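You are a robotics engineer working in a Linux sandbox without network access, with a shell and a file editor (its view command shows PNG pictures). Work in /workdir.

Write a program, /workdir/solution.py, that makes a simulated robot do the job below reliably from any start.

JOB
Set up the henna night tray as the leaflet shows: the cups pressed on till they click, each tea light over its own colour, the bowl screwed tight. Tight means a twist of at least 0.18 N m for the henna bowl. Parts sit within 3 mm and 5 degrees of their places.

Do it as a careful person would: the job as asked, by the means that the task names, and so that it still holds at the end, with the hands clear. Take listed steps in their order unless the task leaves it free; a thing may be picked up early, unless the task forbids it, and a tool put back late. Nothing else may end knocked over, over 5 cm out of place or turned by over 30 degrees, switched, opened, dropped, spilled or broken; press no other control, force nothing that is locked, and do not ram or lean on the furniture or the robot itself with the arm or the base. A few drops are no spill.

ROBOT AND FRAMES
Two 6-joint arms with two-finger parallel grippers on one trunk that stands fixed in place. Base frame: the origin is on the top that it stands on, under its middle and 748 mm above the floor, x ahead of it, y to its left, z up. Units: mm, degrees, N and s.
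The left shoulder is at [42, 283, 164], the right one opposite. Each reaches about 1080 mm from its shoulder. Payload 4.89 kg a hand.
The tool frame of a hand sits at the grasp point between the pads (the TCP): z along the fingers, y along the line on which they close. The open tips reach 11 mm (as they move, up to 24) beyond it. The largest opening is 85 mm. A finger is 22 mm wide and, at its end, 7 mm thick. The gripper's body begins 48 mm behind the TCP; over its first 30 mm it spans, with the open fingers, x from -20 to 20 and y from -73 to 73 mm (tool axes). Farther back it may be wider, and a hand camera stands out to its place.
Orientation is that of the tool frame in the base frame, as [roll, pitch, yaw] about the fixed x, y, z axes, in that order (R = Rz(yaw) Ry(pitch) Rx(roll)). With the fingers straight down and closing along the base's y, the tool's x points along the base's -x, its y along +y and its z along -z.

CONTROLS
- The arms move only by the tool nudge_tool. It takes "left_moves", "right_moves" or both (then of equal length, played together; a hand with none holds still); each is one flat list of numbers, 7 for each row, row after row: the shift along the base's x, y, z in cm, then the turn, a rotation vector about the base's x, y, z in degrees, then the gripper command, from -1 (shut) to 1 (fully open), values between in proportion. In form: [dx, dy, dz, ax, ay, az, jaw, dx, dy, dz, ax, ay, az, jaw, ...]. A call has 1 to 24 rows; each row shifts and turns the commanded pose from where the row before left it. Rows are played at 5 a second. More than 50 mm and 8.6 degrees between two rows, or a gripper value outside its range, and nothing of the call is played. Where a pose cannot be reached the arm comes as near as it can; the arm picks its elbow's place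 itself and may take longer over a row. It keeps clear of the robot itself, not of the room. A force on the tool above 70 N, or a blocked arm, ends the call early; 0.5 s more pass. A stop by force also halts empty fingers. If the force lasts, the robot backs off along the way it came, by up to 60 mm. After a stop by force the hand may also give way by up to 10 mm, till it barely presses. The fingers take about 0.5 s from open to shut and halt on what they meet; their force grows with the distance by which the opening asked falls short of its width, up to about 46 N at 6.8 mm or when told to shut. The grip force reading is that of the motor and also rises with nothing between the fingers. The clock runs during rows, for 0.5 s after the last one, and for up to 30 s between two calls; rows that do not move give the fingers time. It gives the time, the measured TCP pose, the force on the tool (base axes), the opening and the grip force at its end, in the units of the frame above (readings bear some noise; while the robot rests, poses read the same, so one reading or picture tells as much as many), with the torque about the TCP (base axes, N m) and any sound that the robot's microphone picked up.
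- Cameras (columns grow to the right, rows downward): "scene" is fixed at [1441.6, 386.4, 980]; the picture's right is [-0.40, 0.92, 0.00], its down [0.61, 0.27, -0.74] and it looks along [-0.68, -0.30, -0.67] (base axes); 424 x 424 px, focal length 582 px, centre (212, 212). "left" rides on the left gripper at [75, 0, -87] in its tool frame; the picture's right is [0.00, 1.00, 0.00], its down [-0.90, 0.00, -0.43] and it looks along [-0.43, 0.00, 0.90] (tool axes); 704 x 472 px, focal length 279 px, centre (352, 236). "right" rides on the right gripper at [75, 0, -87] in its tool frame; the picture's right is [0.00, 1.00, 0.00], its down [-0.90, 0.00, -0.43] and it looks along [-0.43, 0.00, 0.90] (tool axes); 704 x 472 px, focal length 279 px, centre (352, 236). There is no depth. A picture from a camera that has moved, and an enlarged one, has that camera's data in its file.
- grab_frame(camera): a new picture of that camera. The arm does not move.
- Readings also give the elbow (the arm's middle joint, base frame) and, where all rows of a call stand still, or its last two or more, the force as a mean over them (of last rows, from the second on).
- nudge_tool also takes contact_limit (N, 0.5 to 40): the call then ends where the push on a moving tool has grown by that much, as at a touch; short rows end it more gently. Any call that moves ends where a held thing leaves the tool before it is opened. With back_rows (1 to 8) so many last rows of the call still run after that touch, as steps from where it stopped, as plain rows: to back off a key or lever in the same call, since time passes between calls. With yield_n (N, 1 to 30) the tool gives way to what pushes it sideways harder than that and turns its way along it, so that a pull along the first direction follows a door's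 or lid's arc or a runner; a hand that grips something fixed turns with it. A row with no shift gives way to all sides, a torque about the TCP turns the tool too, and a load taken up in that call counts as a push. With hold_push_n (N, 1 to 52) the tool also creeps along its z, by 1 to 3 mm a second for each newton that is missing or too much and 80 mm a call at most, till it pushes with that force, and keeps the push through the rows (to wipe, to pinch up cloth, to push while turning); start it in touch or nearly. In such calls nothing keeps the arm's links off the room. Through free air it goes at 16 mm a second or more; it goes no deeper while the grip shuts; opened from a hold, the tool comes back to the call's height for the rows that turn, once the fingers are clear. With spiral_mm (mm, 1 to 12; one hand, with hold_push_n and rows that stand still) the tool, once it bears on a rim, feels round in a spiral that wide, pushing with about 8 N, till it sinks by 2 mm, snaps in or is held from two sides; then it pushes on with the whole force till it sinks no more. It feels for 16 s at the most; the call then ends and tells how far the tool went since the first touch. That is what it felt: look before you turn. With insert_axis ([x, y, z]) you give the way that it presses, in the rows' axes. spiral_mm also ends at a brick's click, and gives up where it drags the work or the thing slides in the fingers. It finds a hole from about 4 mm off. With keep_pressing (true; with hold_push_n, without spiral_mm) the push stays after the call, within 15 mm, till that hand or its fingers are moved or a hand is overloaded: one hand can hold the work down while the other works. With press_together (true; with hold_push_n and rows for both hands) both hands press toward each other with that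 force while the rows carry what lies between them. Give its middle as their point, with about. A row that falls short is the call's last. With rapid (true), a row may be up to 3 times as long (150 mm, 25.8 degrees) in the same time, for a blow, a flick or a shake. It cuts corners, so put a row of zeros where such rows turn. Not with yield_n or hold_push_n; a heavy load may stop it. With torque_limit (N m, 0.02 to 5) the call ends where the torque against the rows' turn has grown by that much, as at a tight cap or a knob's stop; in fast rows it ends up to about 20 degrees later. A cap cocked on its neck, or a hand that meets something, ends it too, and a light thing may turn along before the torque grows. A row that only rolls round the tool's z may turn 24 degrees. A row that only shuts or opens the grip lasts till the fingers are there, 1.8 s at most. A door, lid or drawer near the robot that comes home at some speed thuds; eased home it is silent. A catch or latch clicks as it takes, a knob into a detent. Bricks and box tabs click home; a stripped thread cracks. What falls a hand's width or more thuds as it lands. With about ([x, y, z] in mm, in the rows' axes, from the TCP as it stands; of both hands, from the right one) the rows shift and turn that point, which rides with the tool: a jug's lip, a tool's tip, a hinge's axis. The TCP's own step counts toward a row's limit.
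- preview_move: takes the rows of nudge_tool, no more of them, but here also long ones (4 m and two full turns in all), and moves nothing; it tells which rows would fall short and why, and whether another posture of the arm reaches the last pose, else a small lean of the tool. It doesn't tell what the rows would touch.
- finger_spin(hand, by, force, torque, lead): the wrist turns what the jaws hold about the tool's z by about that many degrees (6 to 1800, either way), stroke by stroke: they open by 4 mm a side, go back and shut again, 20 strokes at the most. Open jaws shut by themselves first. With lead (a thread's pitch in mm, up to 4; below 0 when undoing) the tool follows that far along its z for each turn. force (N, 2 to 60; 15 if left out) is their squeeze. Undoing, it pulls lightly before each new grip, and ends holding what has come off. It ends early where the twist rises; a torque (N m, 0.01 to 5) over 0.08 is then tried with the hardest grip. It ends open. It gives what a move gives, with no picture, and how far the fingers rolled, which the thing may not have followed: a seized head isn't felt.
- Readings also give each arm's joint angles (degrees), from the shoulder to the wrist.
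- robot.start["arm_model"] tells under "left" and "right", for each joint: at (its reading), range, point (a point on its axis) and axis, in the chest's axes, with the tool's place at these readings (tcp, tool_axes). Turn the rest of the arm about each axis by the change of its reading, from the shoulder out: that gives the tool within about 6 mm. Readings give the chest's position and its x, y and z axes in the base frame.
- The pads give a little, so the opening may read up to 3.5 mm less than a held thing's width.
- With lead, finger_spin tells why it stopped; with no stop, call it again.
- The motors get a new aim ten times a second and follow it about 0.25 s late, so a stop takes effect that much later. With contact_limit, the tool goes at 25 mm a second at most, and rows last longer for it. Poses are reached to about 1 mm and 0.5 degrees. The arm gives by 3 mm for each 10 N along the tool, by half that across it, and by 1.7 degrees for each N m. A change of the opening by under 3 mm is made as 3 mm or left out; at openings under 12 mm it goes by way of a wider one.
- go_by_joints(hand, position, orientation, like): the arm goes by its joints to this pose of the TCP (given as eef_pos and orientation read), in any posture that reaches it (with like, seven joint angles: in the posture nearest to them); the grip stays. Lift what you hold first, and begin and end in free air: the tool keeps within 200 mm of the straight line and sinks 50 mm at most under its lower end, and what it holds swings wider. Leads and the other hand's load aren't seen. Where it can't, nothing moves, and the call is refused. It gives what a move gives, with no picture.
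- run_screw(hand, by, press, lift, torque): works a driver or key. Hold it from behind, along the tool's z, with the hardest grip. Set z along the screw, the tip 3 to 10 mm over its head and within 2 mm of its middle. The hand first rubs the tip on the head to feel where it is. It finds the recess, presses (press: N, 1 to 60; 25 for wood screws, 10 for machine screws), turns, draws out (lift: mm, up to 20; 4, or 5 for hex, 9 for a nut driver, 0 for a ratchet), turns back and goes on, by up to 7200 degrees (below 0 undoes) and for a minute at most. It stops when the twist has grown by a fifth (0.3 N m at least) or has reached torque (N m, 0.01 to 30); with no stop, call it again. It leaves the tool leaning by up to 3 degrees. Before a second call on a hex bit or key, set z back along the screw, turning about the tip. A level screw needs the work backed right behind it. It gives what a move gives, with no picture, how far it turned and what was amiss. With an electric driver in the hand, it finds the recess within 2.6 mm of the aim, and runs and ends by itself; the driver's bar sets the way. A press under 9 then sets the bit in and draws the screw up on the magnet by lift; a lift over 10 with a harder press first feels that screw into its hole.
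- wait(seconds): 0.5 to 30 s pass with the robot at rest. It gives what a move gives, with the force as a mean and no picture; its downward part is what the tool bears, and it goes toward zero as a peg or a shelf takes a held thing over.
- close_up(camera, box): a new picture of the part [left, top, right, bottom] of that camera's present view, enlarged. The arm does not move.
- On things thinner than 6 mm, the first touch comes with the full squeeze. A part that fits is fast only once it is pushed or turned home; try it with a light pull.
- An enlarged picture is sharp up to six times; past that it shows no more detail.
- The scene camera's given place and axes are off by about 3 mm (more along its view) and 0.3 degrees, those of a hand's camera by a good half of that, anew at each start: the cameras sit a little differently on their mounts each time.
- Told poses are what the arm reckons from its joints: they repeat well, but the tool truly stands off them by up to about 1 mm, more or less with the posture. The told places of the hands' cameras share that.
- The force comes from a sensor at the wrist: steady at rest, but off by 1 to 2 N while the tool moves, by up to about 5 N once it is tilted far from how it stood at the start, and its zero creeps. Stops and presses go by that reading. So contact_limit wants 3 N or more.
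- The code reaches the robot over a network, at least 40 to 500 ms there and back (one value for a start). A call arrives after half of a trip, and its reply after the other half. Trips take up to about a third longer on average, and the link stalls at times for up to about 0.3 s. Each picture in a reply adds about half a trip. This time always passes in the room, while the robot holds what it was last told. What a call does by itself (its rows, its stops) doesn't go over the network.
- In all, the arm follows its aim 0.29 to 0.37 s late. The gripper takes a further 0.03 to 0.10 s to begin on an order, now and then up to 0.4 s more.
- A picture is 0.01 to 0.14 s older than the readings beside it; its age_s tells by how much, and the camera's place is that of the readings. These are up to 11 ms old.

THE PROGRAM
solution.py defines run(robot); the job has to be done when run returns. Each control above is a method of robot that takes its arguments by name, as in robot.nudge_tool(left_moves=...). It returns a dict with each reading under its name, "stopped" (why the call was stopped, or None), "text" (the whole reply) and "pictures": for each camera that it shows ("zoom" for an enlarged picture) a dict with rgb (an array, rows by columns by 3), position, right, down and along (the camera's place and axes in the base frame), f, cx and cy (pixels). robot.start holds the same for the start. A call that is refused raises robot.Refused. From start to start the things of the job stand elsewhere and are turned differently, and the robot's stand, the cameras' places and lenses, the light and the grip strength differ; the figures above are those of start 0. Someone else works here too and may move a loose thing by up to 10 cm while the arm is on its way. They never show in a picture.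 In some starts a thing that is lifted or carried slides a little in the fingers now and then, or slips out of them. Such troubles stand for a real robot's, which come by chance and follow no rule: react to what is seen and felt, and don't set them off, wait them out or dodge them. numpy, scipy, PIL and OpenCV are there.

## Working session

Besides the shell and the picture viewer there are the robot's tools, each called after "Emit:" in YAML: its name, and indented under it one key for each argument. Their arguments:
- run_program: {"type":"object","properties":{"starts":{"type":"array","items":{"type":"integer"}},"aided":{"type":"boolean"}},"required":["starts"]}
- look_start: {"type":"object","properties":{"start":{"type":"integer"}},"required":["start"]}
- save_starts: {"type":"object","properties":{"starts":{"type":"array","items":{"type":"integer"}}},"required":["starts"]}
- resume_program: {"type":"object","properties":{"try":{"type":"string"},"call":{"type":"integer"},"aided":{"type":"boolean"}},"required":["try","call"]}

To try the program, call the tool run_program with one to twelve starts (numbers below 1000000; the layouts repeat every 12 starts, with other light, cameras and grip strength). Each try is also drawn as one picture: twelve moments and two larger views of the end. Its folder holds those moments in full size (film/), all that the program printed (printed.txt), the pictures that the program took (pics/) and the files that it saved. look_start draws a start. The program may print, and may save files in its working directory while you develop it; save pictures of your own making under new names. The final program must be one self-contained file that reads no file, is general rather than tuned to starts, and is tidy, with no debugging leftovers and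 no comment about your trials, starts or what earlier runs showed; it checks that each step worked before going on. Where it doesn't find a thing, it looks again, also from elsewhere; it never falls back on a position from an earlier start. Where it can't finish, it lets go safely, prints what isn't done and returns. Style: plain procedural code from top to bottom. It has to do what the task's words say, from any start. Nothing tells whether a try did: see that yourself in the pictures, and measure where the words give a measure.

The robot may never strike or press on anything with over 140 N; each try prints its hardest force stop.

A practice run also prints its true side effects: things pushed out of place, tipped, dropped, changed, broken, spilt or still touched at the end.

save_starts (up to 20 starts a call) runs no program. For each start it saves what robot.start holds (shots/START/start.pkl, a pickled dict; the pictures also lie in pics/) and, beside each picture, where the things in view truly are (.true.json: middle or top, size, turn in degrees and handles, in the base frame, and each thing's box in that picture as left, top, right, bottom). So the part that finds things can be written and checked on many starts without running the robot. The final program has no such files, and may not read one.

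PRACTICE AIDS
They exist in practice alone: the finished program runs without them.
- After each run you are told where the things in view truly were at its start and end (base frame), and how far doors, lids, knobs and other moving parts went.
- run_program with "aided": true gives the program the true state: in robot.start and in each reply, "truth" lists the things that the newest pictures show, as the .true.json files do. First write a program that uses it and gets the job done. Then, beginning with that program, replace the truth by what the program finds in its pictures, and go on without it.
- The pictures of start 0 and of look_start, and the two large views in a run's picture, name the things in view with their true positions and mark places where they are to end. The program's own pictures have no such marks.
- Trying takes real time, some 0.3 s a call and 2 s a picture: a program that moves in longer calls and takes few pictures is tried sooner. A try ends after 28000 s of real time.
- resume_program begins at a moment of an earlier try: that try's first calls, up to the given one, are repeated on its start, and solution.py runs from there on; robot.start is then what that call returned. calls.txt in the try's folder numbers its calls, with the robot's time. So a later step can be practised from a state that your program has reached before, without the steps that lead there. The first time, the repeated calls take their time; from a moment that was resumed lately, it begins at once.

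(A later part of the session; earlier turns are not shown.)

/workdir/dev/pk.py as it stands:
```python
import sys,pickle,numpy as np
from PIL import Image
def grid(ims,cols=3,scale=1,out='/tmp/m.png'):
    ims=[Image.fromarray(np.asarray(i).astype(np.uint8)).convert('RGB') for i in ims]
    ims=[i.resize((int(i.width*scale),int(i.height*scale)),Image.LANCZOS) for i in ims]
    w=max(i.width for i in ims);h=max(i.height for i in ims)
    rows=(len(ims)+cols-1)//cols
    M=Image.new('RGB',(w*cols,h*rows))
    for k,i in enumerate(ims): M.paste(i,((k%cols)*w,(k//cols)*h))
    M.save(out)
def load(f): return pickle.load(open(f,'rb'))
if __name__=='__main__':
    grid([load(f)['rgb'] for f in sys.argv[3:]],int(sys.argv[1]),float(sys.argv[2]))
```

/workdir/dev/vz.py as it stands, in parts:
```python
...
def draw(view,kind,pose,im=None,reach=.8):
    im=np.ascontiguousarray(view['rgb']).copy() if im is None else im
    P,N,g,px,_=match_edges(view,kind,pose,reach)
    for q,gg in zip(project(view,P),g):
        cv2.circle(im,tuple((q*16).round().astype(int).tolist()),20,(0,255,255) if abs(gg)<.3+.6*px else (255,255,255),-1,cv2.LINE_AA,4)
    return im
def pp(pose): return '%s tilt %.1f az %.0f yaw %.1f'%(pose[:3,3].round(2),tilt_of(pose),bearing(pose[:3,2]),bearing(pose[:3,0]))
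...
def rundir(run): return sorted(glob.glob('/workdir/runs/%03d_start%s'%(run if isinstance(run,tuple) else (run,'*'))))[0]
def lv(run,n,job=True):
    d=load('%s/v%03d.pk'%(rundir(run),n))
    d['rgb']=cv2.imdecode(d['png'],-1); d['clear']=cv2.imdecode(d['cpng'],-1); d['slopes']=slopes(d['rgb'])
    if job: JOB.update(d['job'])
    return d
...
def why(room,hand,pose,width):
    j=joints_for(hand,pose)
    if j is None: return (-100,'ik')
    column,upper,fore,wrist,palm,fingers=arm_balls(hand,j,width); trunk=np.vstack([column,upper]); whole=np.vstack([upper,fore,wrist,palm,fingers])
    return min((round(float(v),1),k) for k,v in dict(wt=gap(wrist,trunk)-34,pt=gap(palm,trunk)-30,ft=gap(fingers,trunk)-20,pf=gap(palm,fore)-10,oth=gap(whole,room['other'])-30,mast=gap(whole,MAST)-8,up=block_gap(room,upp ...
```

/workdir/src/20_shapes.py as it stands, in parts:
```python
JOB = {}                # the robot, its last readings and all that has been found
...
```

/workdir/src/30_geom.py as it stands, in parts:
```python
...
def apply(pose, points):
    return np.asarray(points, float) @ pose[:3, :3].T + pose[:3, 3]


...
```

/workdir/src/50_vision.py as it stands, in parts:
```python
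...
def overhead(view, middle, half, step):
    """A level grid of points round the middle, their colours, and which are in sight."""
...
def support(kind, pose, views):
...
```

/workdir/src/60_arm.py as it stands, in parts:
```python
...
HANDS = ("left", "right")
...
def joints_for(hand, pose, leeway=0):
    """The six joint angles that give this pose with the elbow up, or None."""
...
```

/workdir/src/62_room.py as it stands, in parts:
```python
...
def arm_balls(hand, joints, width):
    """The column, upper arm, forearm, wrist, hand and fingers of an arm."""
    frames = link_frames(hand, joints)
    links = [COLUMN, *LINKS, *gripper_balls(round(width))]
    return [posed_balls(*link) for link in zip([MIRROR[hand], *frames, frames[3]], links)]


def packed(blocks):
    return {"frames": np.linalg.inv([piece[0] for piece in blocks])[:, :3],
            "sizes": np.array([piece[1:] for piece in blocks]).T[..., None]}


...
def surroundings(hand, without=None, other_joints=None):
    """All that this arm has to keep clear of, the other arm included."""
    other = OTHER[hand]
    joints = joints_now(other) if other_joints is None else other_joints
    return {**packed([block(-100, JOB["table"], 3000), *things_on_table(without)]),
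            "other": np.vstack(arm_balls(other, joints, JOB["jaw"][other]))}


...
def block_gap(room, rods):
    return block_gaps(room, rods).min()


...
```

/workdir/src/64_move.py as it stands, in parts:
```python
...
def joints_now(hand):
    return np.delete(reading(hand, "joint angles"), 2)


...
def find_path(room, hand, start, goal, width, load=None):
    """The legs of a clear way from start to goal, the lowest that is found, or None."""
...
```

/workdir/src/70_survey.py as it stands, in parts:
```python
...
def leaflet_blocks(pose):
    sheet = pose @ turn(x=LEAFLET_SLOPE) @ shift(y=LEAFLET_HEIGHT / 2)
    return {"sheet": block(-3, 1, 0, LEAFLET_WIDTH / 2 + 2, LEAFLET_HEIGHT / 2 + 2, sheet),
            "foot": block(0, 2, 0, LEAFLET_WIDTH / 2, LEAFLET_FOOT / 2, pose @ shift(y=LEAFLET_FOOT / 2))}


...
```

```bash
cd /workdir && ./lg 20 30 220 234; cat > /tmp/a.py <<'E'
from vz import *
ims=[]
for n in (66,67,68,69):
    v=lv((20,'30'),n); p=[p for p in JOB['parts'] if p['kind']=='carrier'][0]
    seat=JOB['tray']@p['place']; print(pp(seat),pp(p['pose']),support('carrier',seat,[v]))
    ims.append(draw(v,'carrier',seat))
im=np.vstack([np.hstack(ims[:2]),np.hstack(ims[2:])]); cv2.imwrite('/tmp/m.png',im[...,::-1])
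E
./py /tmp/a.py
```

```text
[220 v65] = measure_tray (v65) -> None borne 0.93 [501.4,59.0,1.5] t0.0/-97 y-83.3
[220 v65] = measure_grip (carrier,v65) -> None borne 0.87 [0.5,0.3,30.0] t179.9/-90 y165.5
[221 v65]  l 2  [502.5,58.5,124.4] [179.9,0.3,172.3] F [-0.1,0.1,-1.4] Mz 0.01 w 28.8 44.7 
[222 v65]  l 7 {cl: 5} [502.1,58.6,96.6] [-179.7,0.1,171.8] F [0.1,1.2,-1.7] Mz -0.01 w 28.8 44.2 
[223 v65]  l 6 {cl: 5} [502.1,58.6,93.5] [-179.9,0.2,172.3] F [0.3,0.1,0.1] Mz 0.22 w 27.5 38.4 [row 6 (left hand): TOUCH]
[223 v65] LOWER [ 0.33 -0.14 -0.04]
[223 v65] > let_go (left,set)
[224 v65]  l 1  [502.0,58.6,93.4] [-179.9,0.2,172.3] F [-0.1,0.8,-0.4] Mz 0.0 w 47.2 0.0 
[225 v65]  l 4  [501.8,58.7,133.5] [-179.8,0.2,172.3] F [0.6,1.0,-1.0] Mz -0.01 w 47.5 0.0 
[226 v66] = measure_tray (v66) -> None borne 0.89 [501.4,58.9,1.5] t0.0/-97 y-83.4
[227 v66]  l 7  [502.5,58.2,163.3] [-179.8,0.1,127.0] F [0.4,0.7,-1.2] Mz 0.0 w 47.2 0.1 
[228 v67] = measure_tray (v67) -> None borne 0.87 [501.4,59.0,1.3] t0.0/-96 y-83.4
[229 v67]  l 13  [502.4,58.5,163.1] [-179.9,-0.3,-142.9] F [0.1,0.6,-0.5] Mz 0.0 w 47.2 0.0 
[230 v68] = measure_tray (v68) -> None borne 0.88 [501.7,59.1,1.6] t0.0/-97 y-83.4
[230 v68] > back_off (left)
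[231 v68]  l 10 {cl: 15} [502.1,58.4,208.9] [-179.9,-0.3,-143.0] F [-0.3,0.1,-1.4] Mz -0.01 w 47.5 0.0 
[231 v68] > back_off (right)
[231 v68] > seek (carrier)
[231 v68] = choose_grasp (carrier,[0.0,0.0,62.0] t0.0/0 y0.0) -> (left,[-0.0,-0.0,29.9] t180.0/90 y-150.0,None) borne 0.36 
[231 v68] > pick (carrier,left,[-0.0,-0.0,29.9] t180.0/90 y-150.0)
[232 v68]  l 5  [502.2,58.9,138.4] [179.8,0.1,-143.5] F [0.6,1.2,-0.5] Mz 0.0 w 47.2 0.0 
[233 v69] !! measure Setback(the carrier is no longer where it was) 
[233 v69] > back_off (left)
[234 v69]  l 10 {cl: 15} [502.2,59.0,183.6] [179.8,0.1,-143.5] F [0.3,0.6,-1.0] Mz -0.01 w 47.2 0.0 
[234 v69] > back_off (right)
[234 v69] > seek (carrier)
[234 v69] > overlook ([501.96,58.96,16.26],170,180)
[501.38  58.98  63.49] tilt 0.0 az -97 yaw 6.7 [501.72  58.88  63.45] tilt 0.2 az 172 yaw 6.8 0.3514376996805112
[501.38  58.86  63.47] tilt 0.0 az -97 yaw 6.6 [501.72  58.76  63.43] tilt 0.2 az 172 yaw 6.7 0.34824281150159747
[501.41  59.03  63.32] tilt 0.0 az -96 yaw 6.6 [501.75  58.93  63.28] tilt 0.2 az 172 yaw 6.8 0.33653846153846156
[501.65  59.06  63.55] tilt 0.0 az -97 yaw 6.6 [501.99  58.96  63.51] tilt 0.2 az 172 yaw 6.7 0.3554006968641115
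```

View /tmp/m.png

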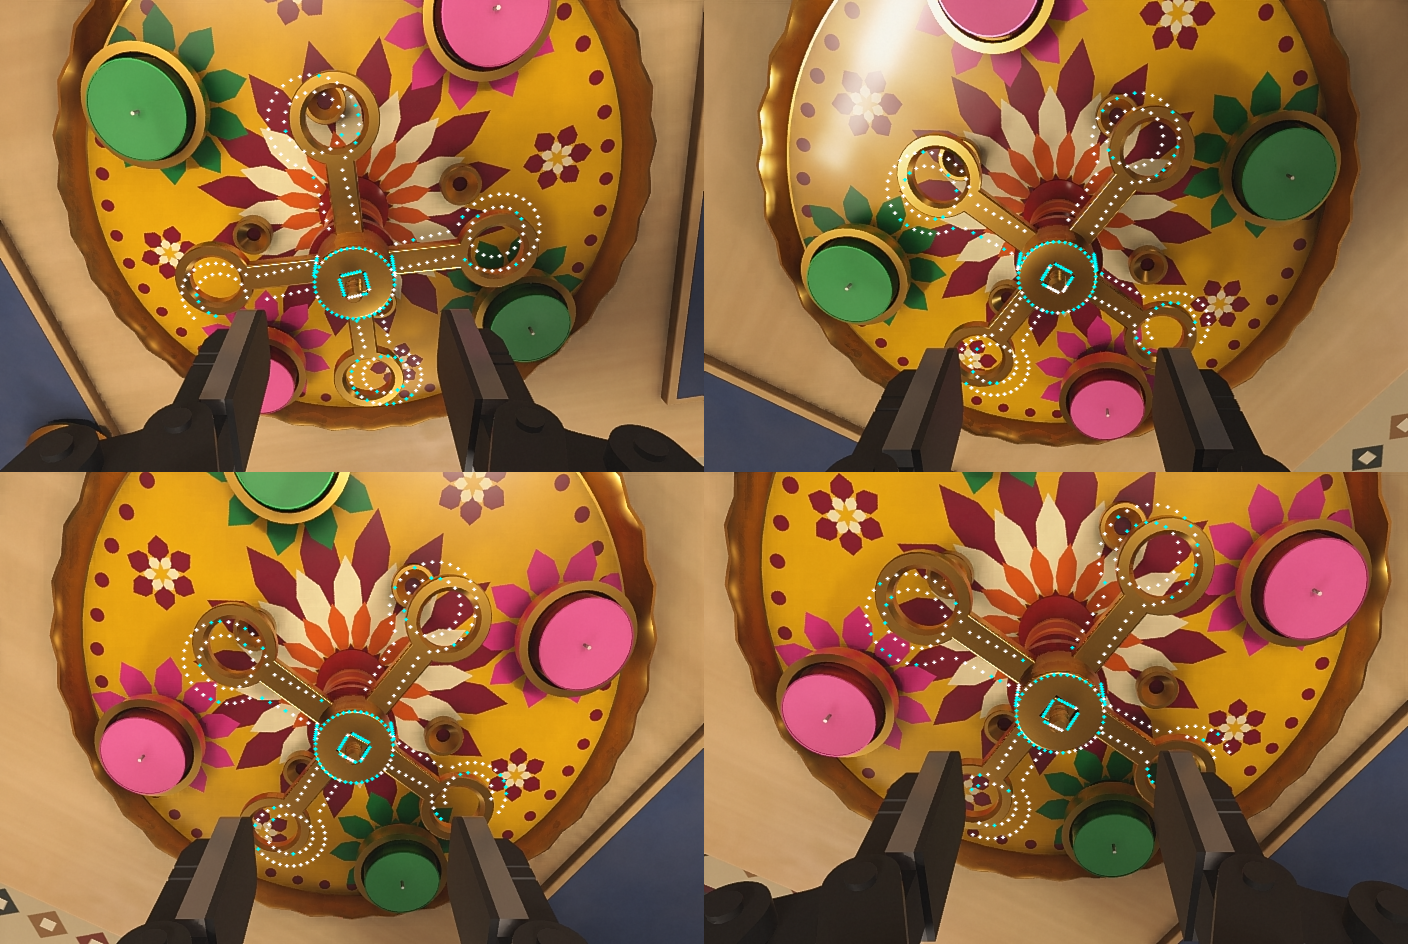

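```bash
cd /workdir && for d in runs/01[0-9]_* runs/020*; do awk '/> pick \(<carrier/{f=1; print FILENAME, $NF} f&&/nudge_/{for(i=1;i<NF;i++) if($i=="w") printf "%s/%s ", $(i+1),$(i-1)} f&&/let_go/{f=0; print ""} /SEAT carrier/{print}' $d/log.txt; done | cut -c1-200; ./lg 20 29 97 118 200 | grep -v ' r [0-9]* {\| l [0-9]* {'; ./lg 20 34 79 84 230
```

```text
runs/012_start15/log.txt y150.0)
46.3/0.0 46.3/0.0 29.5/0.02 29.5/-0.01 29.5/0.01 29.5/0.0 29.5/-0.01 29.5/0.0 
[232 v68 438s r395] SEAT carrier [-0.16  0.19 -0.09] 0.0442491286495048 0.8
runs/018_start25/log.txt y120.0)
47.7/0.01 47.7/0.0 29.4/0.0 29.4/0.01 0.0/-0.01 0.0/-0.01 84.9/0.01 84.9/-0.01 runs/018_start25/log.txt y90.0)
46.8/0.02 46.8/0.02 26.0/0.04 26.0/-0.01 26.0/0.0 26.0/0.01 26.0/0.01 26.0/0.01 
[287 v95 666s r931] SEAT carrier [-0.11 -0.43 -0.34] 0.44442261196336935 0.7993920972644377
runs/020_start29/log.txt y180.0)
47.2/0.01 47.2/0.02 25.9/0.02 25.9/0.01 25.9/0.01 25.9/0.02 25.9/0.01 25.9/0.03 
[225 v66 450s r581] SEAT carrier [ 0.72 -0.14 -0.4 ] 0.00019211993929560547 0.8237082066869301
runs/020_start30/log.txt y165.0)
47.2/0.0 47.2/0.0 28.8/0.0 28.8/-0.01 28.8/0.0 28.8/0.01 28.8/-0.01 27.5/0.22 
runs/020_start30/log.txt y-150.0)
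47.2/0.0 47.2/-0.01 85.1/0.0 85.1/-0.01 85.1/0.0 85.1/-0.01 85.1/0.0 85.1/0.0 85.1/-0.01 85.1/0.01 85.1/0.0 85.1/0.0 85.1/0.01 85.1/0.0 85.1/0.0 85.1/-0.01 85.1/0.0 85.1/0.02 85.1/0.01 85.1/0.0 85.1/0
47.2/0.01 47.2/-0.01 28.5/0.0 28.5/-0.01 28.5/-0.01 28.5/0.0 28.5/0.0 28.5/-0.01 
[214 v61 410s r542] SEAT carrier [ 0.06 -0.01 -0.29] 0.00033930816571235326 0.797752808988764
runs/020_start34/log.txt y120.0)
47.2/0.0 47.2/-0.02 29.6/-0.03 29.6/0.0 29.6/-0.03 29.6/0.01 29.6/0.0 29.6/-0.01 
[223 v67 475s r629] SEAT carrier [ 0.28 -0.08 -0.28] 6.273929367455621e-06 0.8043478260869565
[97 v31]  l 10  [358.4,-50.1,59.3] [179.7,0.1,174.4] F [-0.2,0.7,0.0] Mz -0.01 w 0.0 35.2 
[97 v31] CHECKPOINT 3 call 97
[97 v31] > seek (cup)
[97 v31] > make_room (cup)
[97 v31] = make_room (cup) -> False borne 0.89 
[97 v31] = choose_grasp (cup,[69.3,-69.3,0.0] t0.0/0 y0.0) -> (left,[11.2,-0.0,30.4] t144.0/180 y-161.7,[60.7,-249.2,-2.4] t0.0/0 y-165.0)  
[97 v31] > pick (cup,left,[11.2,-0.0,30.4] t144.0/180 y-161.7)
[98 v31]  l 24  [44.9,-258.0,72.0] [170.1,-19.1,46.7] F [0.0,-1.1,-0.3] Mz 0.06 w 66.5 0.0 
[99 v31]  l 1  [45.0,-258.1,72.3] [170.1,-19.0,46.7] F [0.0,-1.3,-0.4] Mz 0.06 w 66.5 0.0 
[100 v32] = measure (cup,left) -> 0.38 borne 0.89 
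[102 v33] = measure (cup,left) -> 0.20 borne 0.85 
[103 v33]  l 1  [45.0,-258.4,27.5] [169.9,-19.4,46.4] F [-0.1,-1.0,0.1] Mz 0.04 w 47.2 43.7 
[104 v33]  l 2  [44.8,-258.5,41.0] [170.0,-19.4,46.4] F [0.6,-0.5,-1.2] Mz 0.01 w 47.2 43.8 
[104 v33] > put_down (cup,[60.7,-249.2,-2.4] t0.0/0 y-165.0)
[105 v33]  l 10  [67.8,-245.2,55.2] [179.7,35.9,29.7] F [-1.5,0.7,0.0] Mz 0.14 w 47.2 43.8 
[107 v33] > let_go (left,loose)
[108 v33]  l 1  [68.0,-245.4,30.5] [179.7,35.9,29.7] F [-0.8,0.8,0.5] Mz 0.13 w 67.2 0.2 
[109 v33]  l 4  [67.7,-244.8,70.9] [179.7,35.8,29.7] F [-0.9,0.8,0.4] Mz 0.12 w 67.2 0.1 
[109 v33] = choose_grasp (cup,[69.3,-69.3,0.0] t0.0/0 y0.0) -> (left,[-0.0,-0.0,34.0] t180.0/90 y-165.0,None)  
[109 v33] > pick (cup,left,[-0.0,-0.0,34.0] t180.0/90 y-165.0)
[110 v33]  l 6  [61.0,-249.5,77.9] [179.8,0.0,30.1] F [-0.3,0.1,-0.4] Mz 0.0 w 67.2 0.1 
[111 v34] !! measure Setback(the cup is no longer where it was) 
[111 v34] > back_off (left)
[112 v34] > back_off (right)
[112 v34] > seek (cup)
[112 v34] > overlook ([60.7,-249.97,10.14],170,180)
[113 v34]  l 5  [61.1,-249.5,190.1] [-179.9,0.0,30.0] F [-0.7,0.0,-0.2] Mz 0.0 w 85.0 0.2 
[115 v35]  l 24  [61.2,-249.9,189.8] [179.9,0.0,-149.8] F [-0.1,0.0,0.1] Mz 0.01 w 85.0 0.1 
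[116 v35]  l 1  [61.2,-249.9,189.8] [179.9,0.0,-150.0] F [-0.2,0.2,0.2] Mz 0.02 w 85.0 0.0 
[118 v37] = overlook ([60.7,-249.97,10.14],170,180) -> (v35,v36,v37) borne 0.25 
[118 v37] = take_stock ((((v35,v36,v37),[60.7,-249.97,10.14],170))) -> ()  
[118 v37] = choose_grasp (cup,[69.3,-69.3,0.0] t0.0/0 y0.0) -> (left,[-0.0,-0.0,34.0] t180.0/90 y-150.0,None)  
[118 v37] > pick (cup,left,[-0.0,-0.0,34.0] t180.0/90 y-150.0)
[79 v27]  l 15  [106.3,-43.5,295.5] [149.8,0.1,86.3] F [0.8,0.2,1.2] Mz -0.03 w 44.7 0.0 
[81 v29] = measure_leaflet (left) -> 2.63 borne 0.55 
[82 v29]  l 11 {cl: 5.0} [118.5,-43.9,276.7] [149.8,0.1,86.3] F [2.0,2.0,2.0] Mz -0.07 w 46.8 0.0 [row 8 (left hand): TOUCH]
[82 v29] !! make_room Setback(the fingers met something on their way to the leaflet) 
[82 v29] > back_off (left)
[82 v29] > back_off (right)
[82 v29] > seek (cup)
[82 v29] > make_room (cup)
[83 v29]  l 2  [107.2,-41.9,293.2] [149.8,0.1,86.3] F [1.0,0.7,-0.6] Mz -0.07 w 44.7 0.2 awk: fatal: cannot open file `runs/014_start15/log.txt' for reading: No such file or directory
```

```bash
cd /workdir && ./lg 20 34 85 96 170; cat > /tmp/a.py <<'E'
from vz import *
ims=[]
for n in (29,31):
    v=lv((20,'34'),n); print(pp(JOB['leaflet'])); ims.append(draw(v,'leaflet',JOB['leaflet']))
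for n in (33,34):
    v=lv((20,'29'),n); p=[p for p in JOB['parts'] if p['kind']=='cup' and p['state']=='loose'][0]
    ims.append(draw(v,'cup',p['pose']))
im=np.vstack([np.hstack(ims[:2]),np.hstack(ims[2:])]); cv2.imwrite('/tmp/m.png',cv2.resize(im[...,::-1],None,fx=.8,fy=.8,interpolation=cv2.INTER_AREA))
E
./py /tmp/a.py;  ./lg 20 29 106 107 200; grep -E '^\[(118|12[0-3]) .*(measure|pick)' runs/020_start29/log.txt | cut -c1-150
```

```text
[85 v31] = measure_leaflet (left) -> 4.57 borne 0.77 
[86 v31]  l 10 {cl: 5.0} [129.5,-41.7,250.0] [149.9,0.1,86.3] F [0.0,0.9,0.3] Mz -0.05 w 44.7 0.0 
[87 v31]  l 1  [129.8,-42.0,250.1] [149.9,0.1,86.3] F [-1.0,1.3,0.0] Mz -0.03 w 2.7 41.3 
[88 v31]  l 4  [130.0,-42.0,261.1] [150.1,0.0,86.3] F [0.1,0.7,-4.1] Mz -0.06 w 2.7 40.8 
[89 v31]  l 5 {cl: 6} [132.9,-60.1,262.0] [149.8,0.1,104.1] F [0.3,1.5,-3.3] Mz -0.07 w 2.7 41.4 
[90 v31]  l 8 {cl: 3} [132.9,-60.8,251.8] [150.0,0.1,104.2] F [-0.6,1.3,-2.8] Mz -0.07 w 2.7 41.2 
[91 v31]  l 1  [133.0,-60.8,251.7] [150.0,0.1,104.2] F [-0.6,0.8,0.1] Mz -0.04 w 44.7 0.1 
[92 v31]  l 5  [108.9,-65.9,295.2] [150.0,0.1,104.2] F [0.6,1.1,-0.5] Mz -0.08 w 44.7 0.2 
[94 v33] = measure_leaflet (left) -> 2.44 borne 0.59 
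[94 v33] = make_room (cup) -> True  
[94 v33] = choose_grasp (cup,[-69.3,-69.3,0.0] t0.0/0 y0.0) -> (right,[0.0,-0.0,34.0] t180.0/90 y165.0,None)  
[94 v33] > pick (cup,right,[0.0,-0.0,34.0] t180.0/90 y165.0)
[95 v33]  l 13  [171.5,243.5,710.0] [-179.9,-0.1,162.3] F [-0.6,-0.4,-0.1] Mz -0.02 w 44.7 0.0 
[96 v33]  r 19  [480.4,-394.3,85.3] [-179.9,-0.2,165.2] F [0.2,0.1,0.3] Mz 0.01 w 67.2 0.1 
[279.46 -54.49  -2.98] tilt 0.0 az 73 yaw 86.2
[281.79 -54.78  -2.79] tilt 0.4 az 147 yaw 86.2
[106 v33]  l 5 {cl: 4} [68.0,-245.2,34.7] [179.7,35.9,29.7] F [-1.3,0.5,1.1] Mz 0.14 w 47.2 43.8 
[107 v33]  l 8 {cl: 3} [68.0,-245.4,30.5] [179.7,35.9,29.7] F [-0.9,0.8,1.1] Mz 0.14 w 47.2 43.2 [row 6 (left hand): TOUCH]
[107 v33] > let_go (left,loose)
[118 v37 261s r362] > pick (<cup  loose [62.0, -247.5, -4.3] t20.4/-141 y-150.0>, left, [-0.0, -0.0, 34.0] t180.0/90 y-150.0)
[121 v38 272s r370] = measure (<cup  loose [62.2, -247.6, -4.0] t20.9/-141 y-150.0>, left) -> 0.32 borne 0.93 
[123 v39 275s r373] = measure (<cup  loose [62.2, -247.4, -4.0] t20.9/-141 y-150.1>, left) -> 0.17 borne 0.93 
```

View /tmp/m.png

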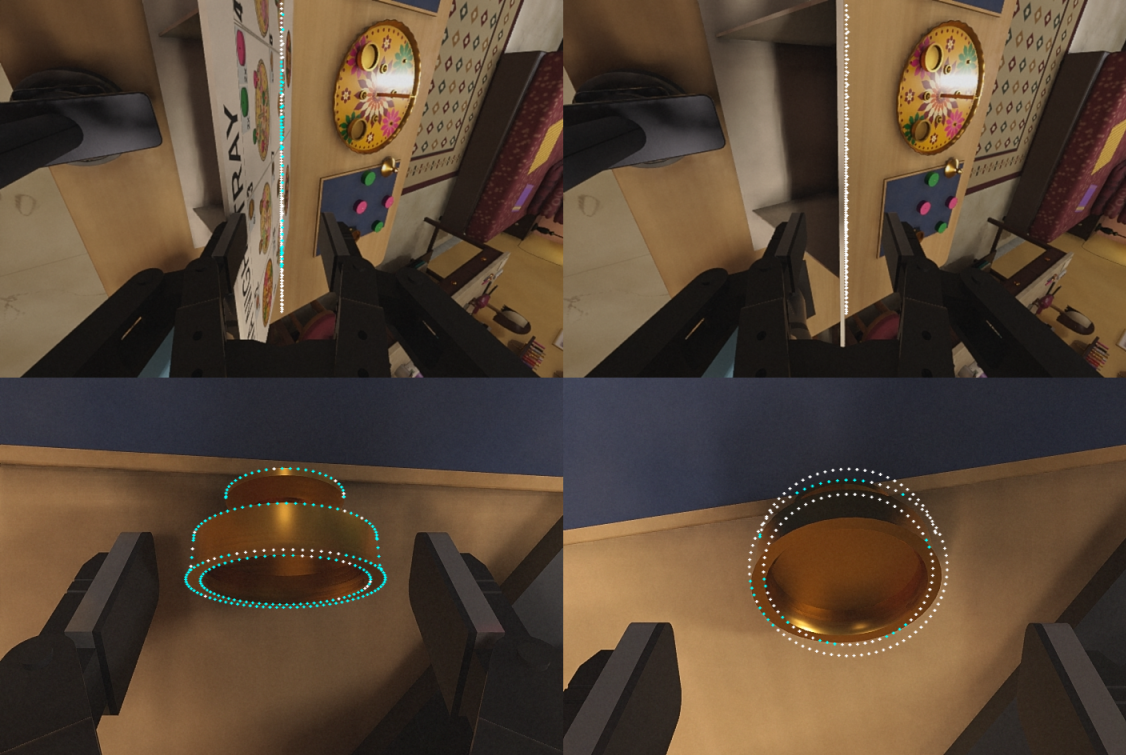

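```bash
cd /workdir && ./lg 20 34 77 79 200; cat > /tmp/a.py <<'E'
from vz import *
ims=[]
for n in (28,30):
    v=lv((20,'34'),n); ims.append(cv2.resize(draw(v,'leaflet',JOB['leaflet']),(600,600)))
    room=packed(leaflet_blocks(JOB['leaflet']).values())
    for h in HANDS: print(h,joints_now(h),[round(block_gap(room,b),1) for b in arm_balls(h,joints_now(h),45)])
row=[]
for s in ('29','33','34'):
    v=lv((20,s),20); mats=JOB['mats']; mount=JOB['mount']
    for n in range(4,12):
        w=lv((20,s),n,False)
        if w['camera']=='scene' and w['f']<700: break
    w['eye']=w['told']@mount['scene']; mid=apply(JOB['tray'],(0,0,3))
    pts,rgb,seen=overhead(w,mid,560,2.8); rgb=np.ascontiguousarray(rgb); rgb[~seen]//=2
    for m in mats:
        c=apply(m[0],[(sx*m[1],sy*m[2],0) for sx,sy in((1,1),(1,-1),(-1,-1),(-1,1))]); cv2.polylines(rgb,[((c-mid)[:,:2]/2.8+200).astype(np.int32)],True,(0,255,0)); print(s,round(m[1]),round(m[2]))
    row.append(rgb[:400,:400])
cv2.imwrite('/tmp/m.png',np.vstack([np.hstack(ims),np.hstack(row)])[...,::-1])
E
./py /tmp/a.py
```

```text
[77 v27]  l 3  [457.6,-86.2,43.9] [180.0,-0.3,130.9] F [-7.7,7.3,28.2] Mz 0.0 w 0.0 35.7 [heard: snap]
[78 v27]  l 10  [457.7,-85.9,68.4] [-179.9,-0.3,131.0] F [-0.8,0.6,-0.1] Mz -0.01 w 0.0 36.7 
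[78 v27] CHECKPOINT 2 call 78
[78 v27] > seek (cup)
[78 v27] > make_room (cup)
[79 v27]  l 15  [106.3,-43.5,295.5] [149.8,0.1,86.3] F [0.8,0.2,1.2] Mz -0.03 w 44.7 0.0 
left [ 82.5  -5.2 109.1 110.5 119.6 -12.9] [np.float64(190.9), np.float64(218.2), np.float64(198.3), np.float64(195.6), np.float64(85.5), np.float64(33.2)]
right [20.6 -9.8 30.  20.1 90.2  0.5] [np.float64(105.1), np.float64(71.3), np.float64(314.9), np.float64(652.3), np.float64(491.9), np.float64(431.5)]
left [ 82.3  -5.3 109.5 110.8 119.5 -13.1] [np.float64(191.3), np.float64(217.7), np.float64(197.4), np.float64(194.6), np.float64(84.0), np.float64(32.1)]
right [20.6 -9.8 30.  20.1 90.2  0.5] [np.float64(105.3), np.float64(72.1), np.float64(315.3), np.float64(652.3), np.float64(492.0), np.float64(431.6)]
29 148 147
29 118 148
33 114 145
33 116 146
34 117 137
34 114 145
```

View /tmp/m.png

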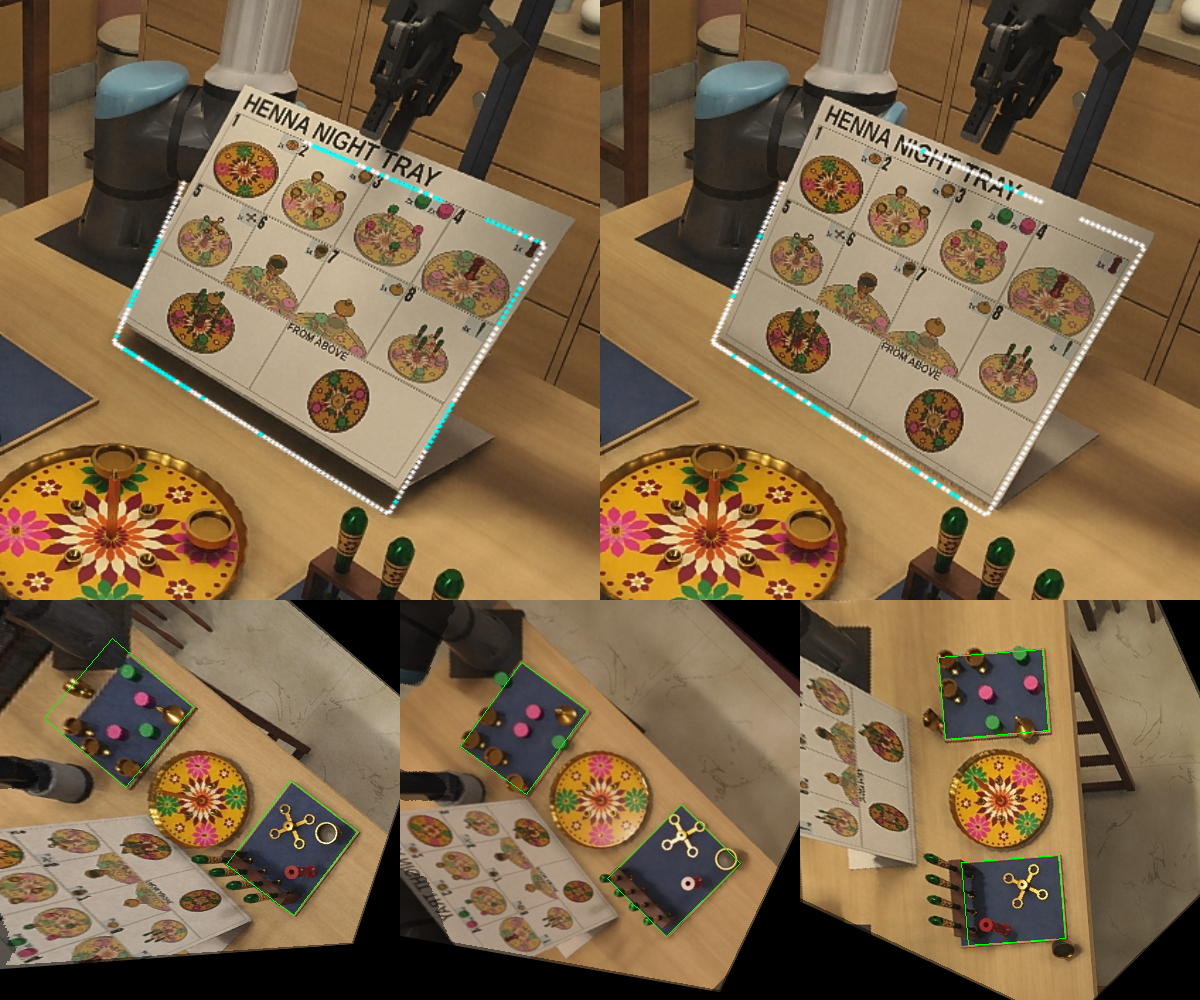

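```bash
cd /workdir && cat > /tmp/a.py <<'E'
from vz import *
v=lv((20,'34'),28); goal=JOB['aim']['left']; print(pp(goal), pp(JOB['leaflet']))
st=pickle.load(open(rundir((20,'34'))+'/ck_2.pk','rb'))[0]; JOB.update(st)
room=surroundings('left'); L=find_path(room,'left',JOB['aim']['left'],goal,45)
leaf=packed(leaflet_blocks(JOB['leaflet']).values())
for l in L:
    for p in l[::2]: print(p[:3,3].round(),why(room,'left',p,45),joints_for('left',p).round())
    print()
E
./py /tmp/a.py | tail -22; sed -n 78,80p runs/020_start34/calls.txt
```

```text
[458. -86.  83.] (31.4, 'fing') [ 40.  28.  95. 123.  90.  -9.]
[458. -86. 113.] (51.8, 'fing') [ 40.  26.  93. 119.  90.  -9.]
[458. -86. 142.] (66.3, 'fing') [ 40.  24.  91. 115.  90.  -9.]
[458. -86. 172.] (69.6, 'pf') [ 40.  23.  88. 111.  90.  -9.]
[458. -86. 201.] (69.6, 'pf') [ 40.  21.  86. 107.  90.  -9.]
[458. -86. 231.] (69.6, 'pf') [ 40.  20.  83. 103.  90.  -9.]
[458. -86. 260.] (69.6, 'pf') [40. 20. 79. 99. 90. -9.]
[458. -86. 290.] (69.6, 'pf') [40. 19. 76. 95. 90. -9.]

[443. -84. 290.] (69.6, 'pf') [ 41.  18.  78.  96.  91. -10.]
[414. -81. 291.] (69.6, 'pf') [ 44.  15.  82.  97.  94. -11.]
[385. -77. 291.] (69.6, 'pf') [ 46.  12.  85.  99.  96. -12.]
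[355. -73. 292.] (68.7, 'pf') [ 49.   9.  89. 101.  98. -13.]
[326. -70. 292.] (67.9, 'pf') [ 52.   7.  92. 102. 101. -14.]
[297. -66. 292.] (67.0, 'pf') [ 56.   5.  95. 104. 103. -15.]
[268. -63. 293.] (66.2, 'pf') [ 59.   2.  98. 105. 106. -15.]
[238. -59. 293.] (64.2, 'pf') [ 63.   0. 101. 106. 108. -15.]
[209. -56. 294.] (42.1, 'fing') [ 67.  -1. 103. 107. 111. -15.]
[180. -52. 294.] (20.5, 'fing') [ 71.  -3. 105. 109. 113. -15.]
[150. -49. 295.] (6.3, 'fing') [ 76.  -4. 107. 109. 116. -14.]
[121. -45. 295.] (19.1, 'fing') [ 80.  -5. 108. 110. 118. -14.]

78 191.6 s nudge_tool
79 213.7 s nudge_tool
80 213.8 s close_up
```

```bash
cd /workdir && for s in 29 30 33 34; do f=runs/020_start$s/log.txt; echo "== $s"; sed '/CHECKPOINT 0/q' $f | grep -E '> overlook|> seek|CHECKPOINT' | sed -E 's/^\[[0-9]+ v[0-9]+ //; s/> overlook//; s/\.[0-9]+//g; s/, /,/g' | cut -c1-60 | tr '\n' ' '; echo; sed '/CHECKPOINT 0/q' $f | grep -E '\] <' | awk '$NF<1.15 || $(NF-2)!~/^t[0-2]\./' | sed -E 's/^\[[^]]*\]//' | cut -c1-75; tail -1 $f | cut -c1-30; done
```

```text
== 29
63s r70]  ([626,182,-6],230) 74s r80]  ([141,-196,-6],230) 86s r171] CHECKPOINT 0 call 37 
 <cup  loose [190.0, -37.0, -3.9] t0.0/17 y-0.0> 1.051134837884613
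 <cup  loose [63.4, -247.3, 2.3] t55.9/-143 y-149.6> 1.1268852097412299
[330 v92 755s r968] END leafle
== 30
59s r65]  ([515,341,-0],230) 71s r77]  ([530,-238,-0],230) 83s r194] > seek (bowl,([310,420,18],[246,201,21],[312,420,2 83s r194]  ([310,420,16],90,180) 125s r221] CHECKPOINT 0 call 45 
 <cup  loose [370.3, -173.8, 1.6] t21.4/-176 y180.0> 1.163806079959416
 <bowl  loose [328.7, 418.4, 8.4] t60.9/175 y-179.9> 1.1790843589666609
[899 v445 5165s r7881] END lea
== 33
63s r72]  ([590,221,0],230) 72s r81]  ([169,-177,0],230) 80s r132] CHECKPOINT 0 call 36 
 <cone green loose [463.6, 238.8, 4.4] t1.1/21 y-0.0> 1.1417037472708846
 <cone green loose [501.3, 273.9, 4.8] t0.1/84 y0.0> 1.0215993138501642
[342 v95 751s r1025] END leafl
== 34
58s r65]  ([568,259,2],230) 75s r78]  ([513,-317,2],230) 88s r168] CHECKPOINT 0 call 37 
 <cup  loose [357.3, -234.8, 2.6] t18.0/167 y150.1> 1.1857012533440074
 <bowl  loose [705.8, 373.3, 11.6] t60.8/59 y60.0> 1.0576423287579677
[338 v96 796s r1030] END leafl
```

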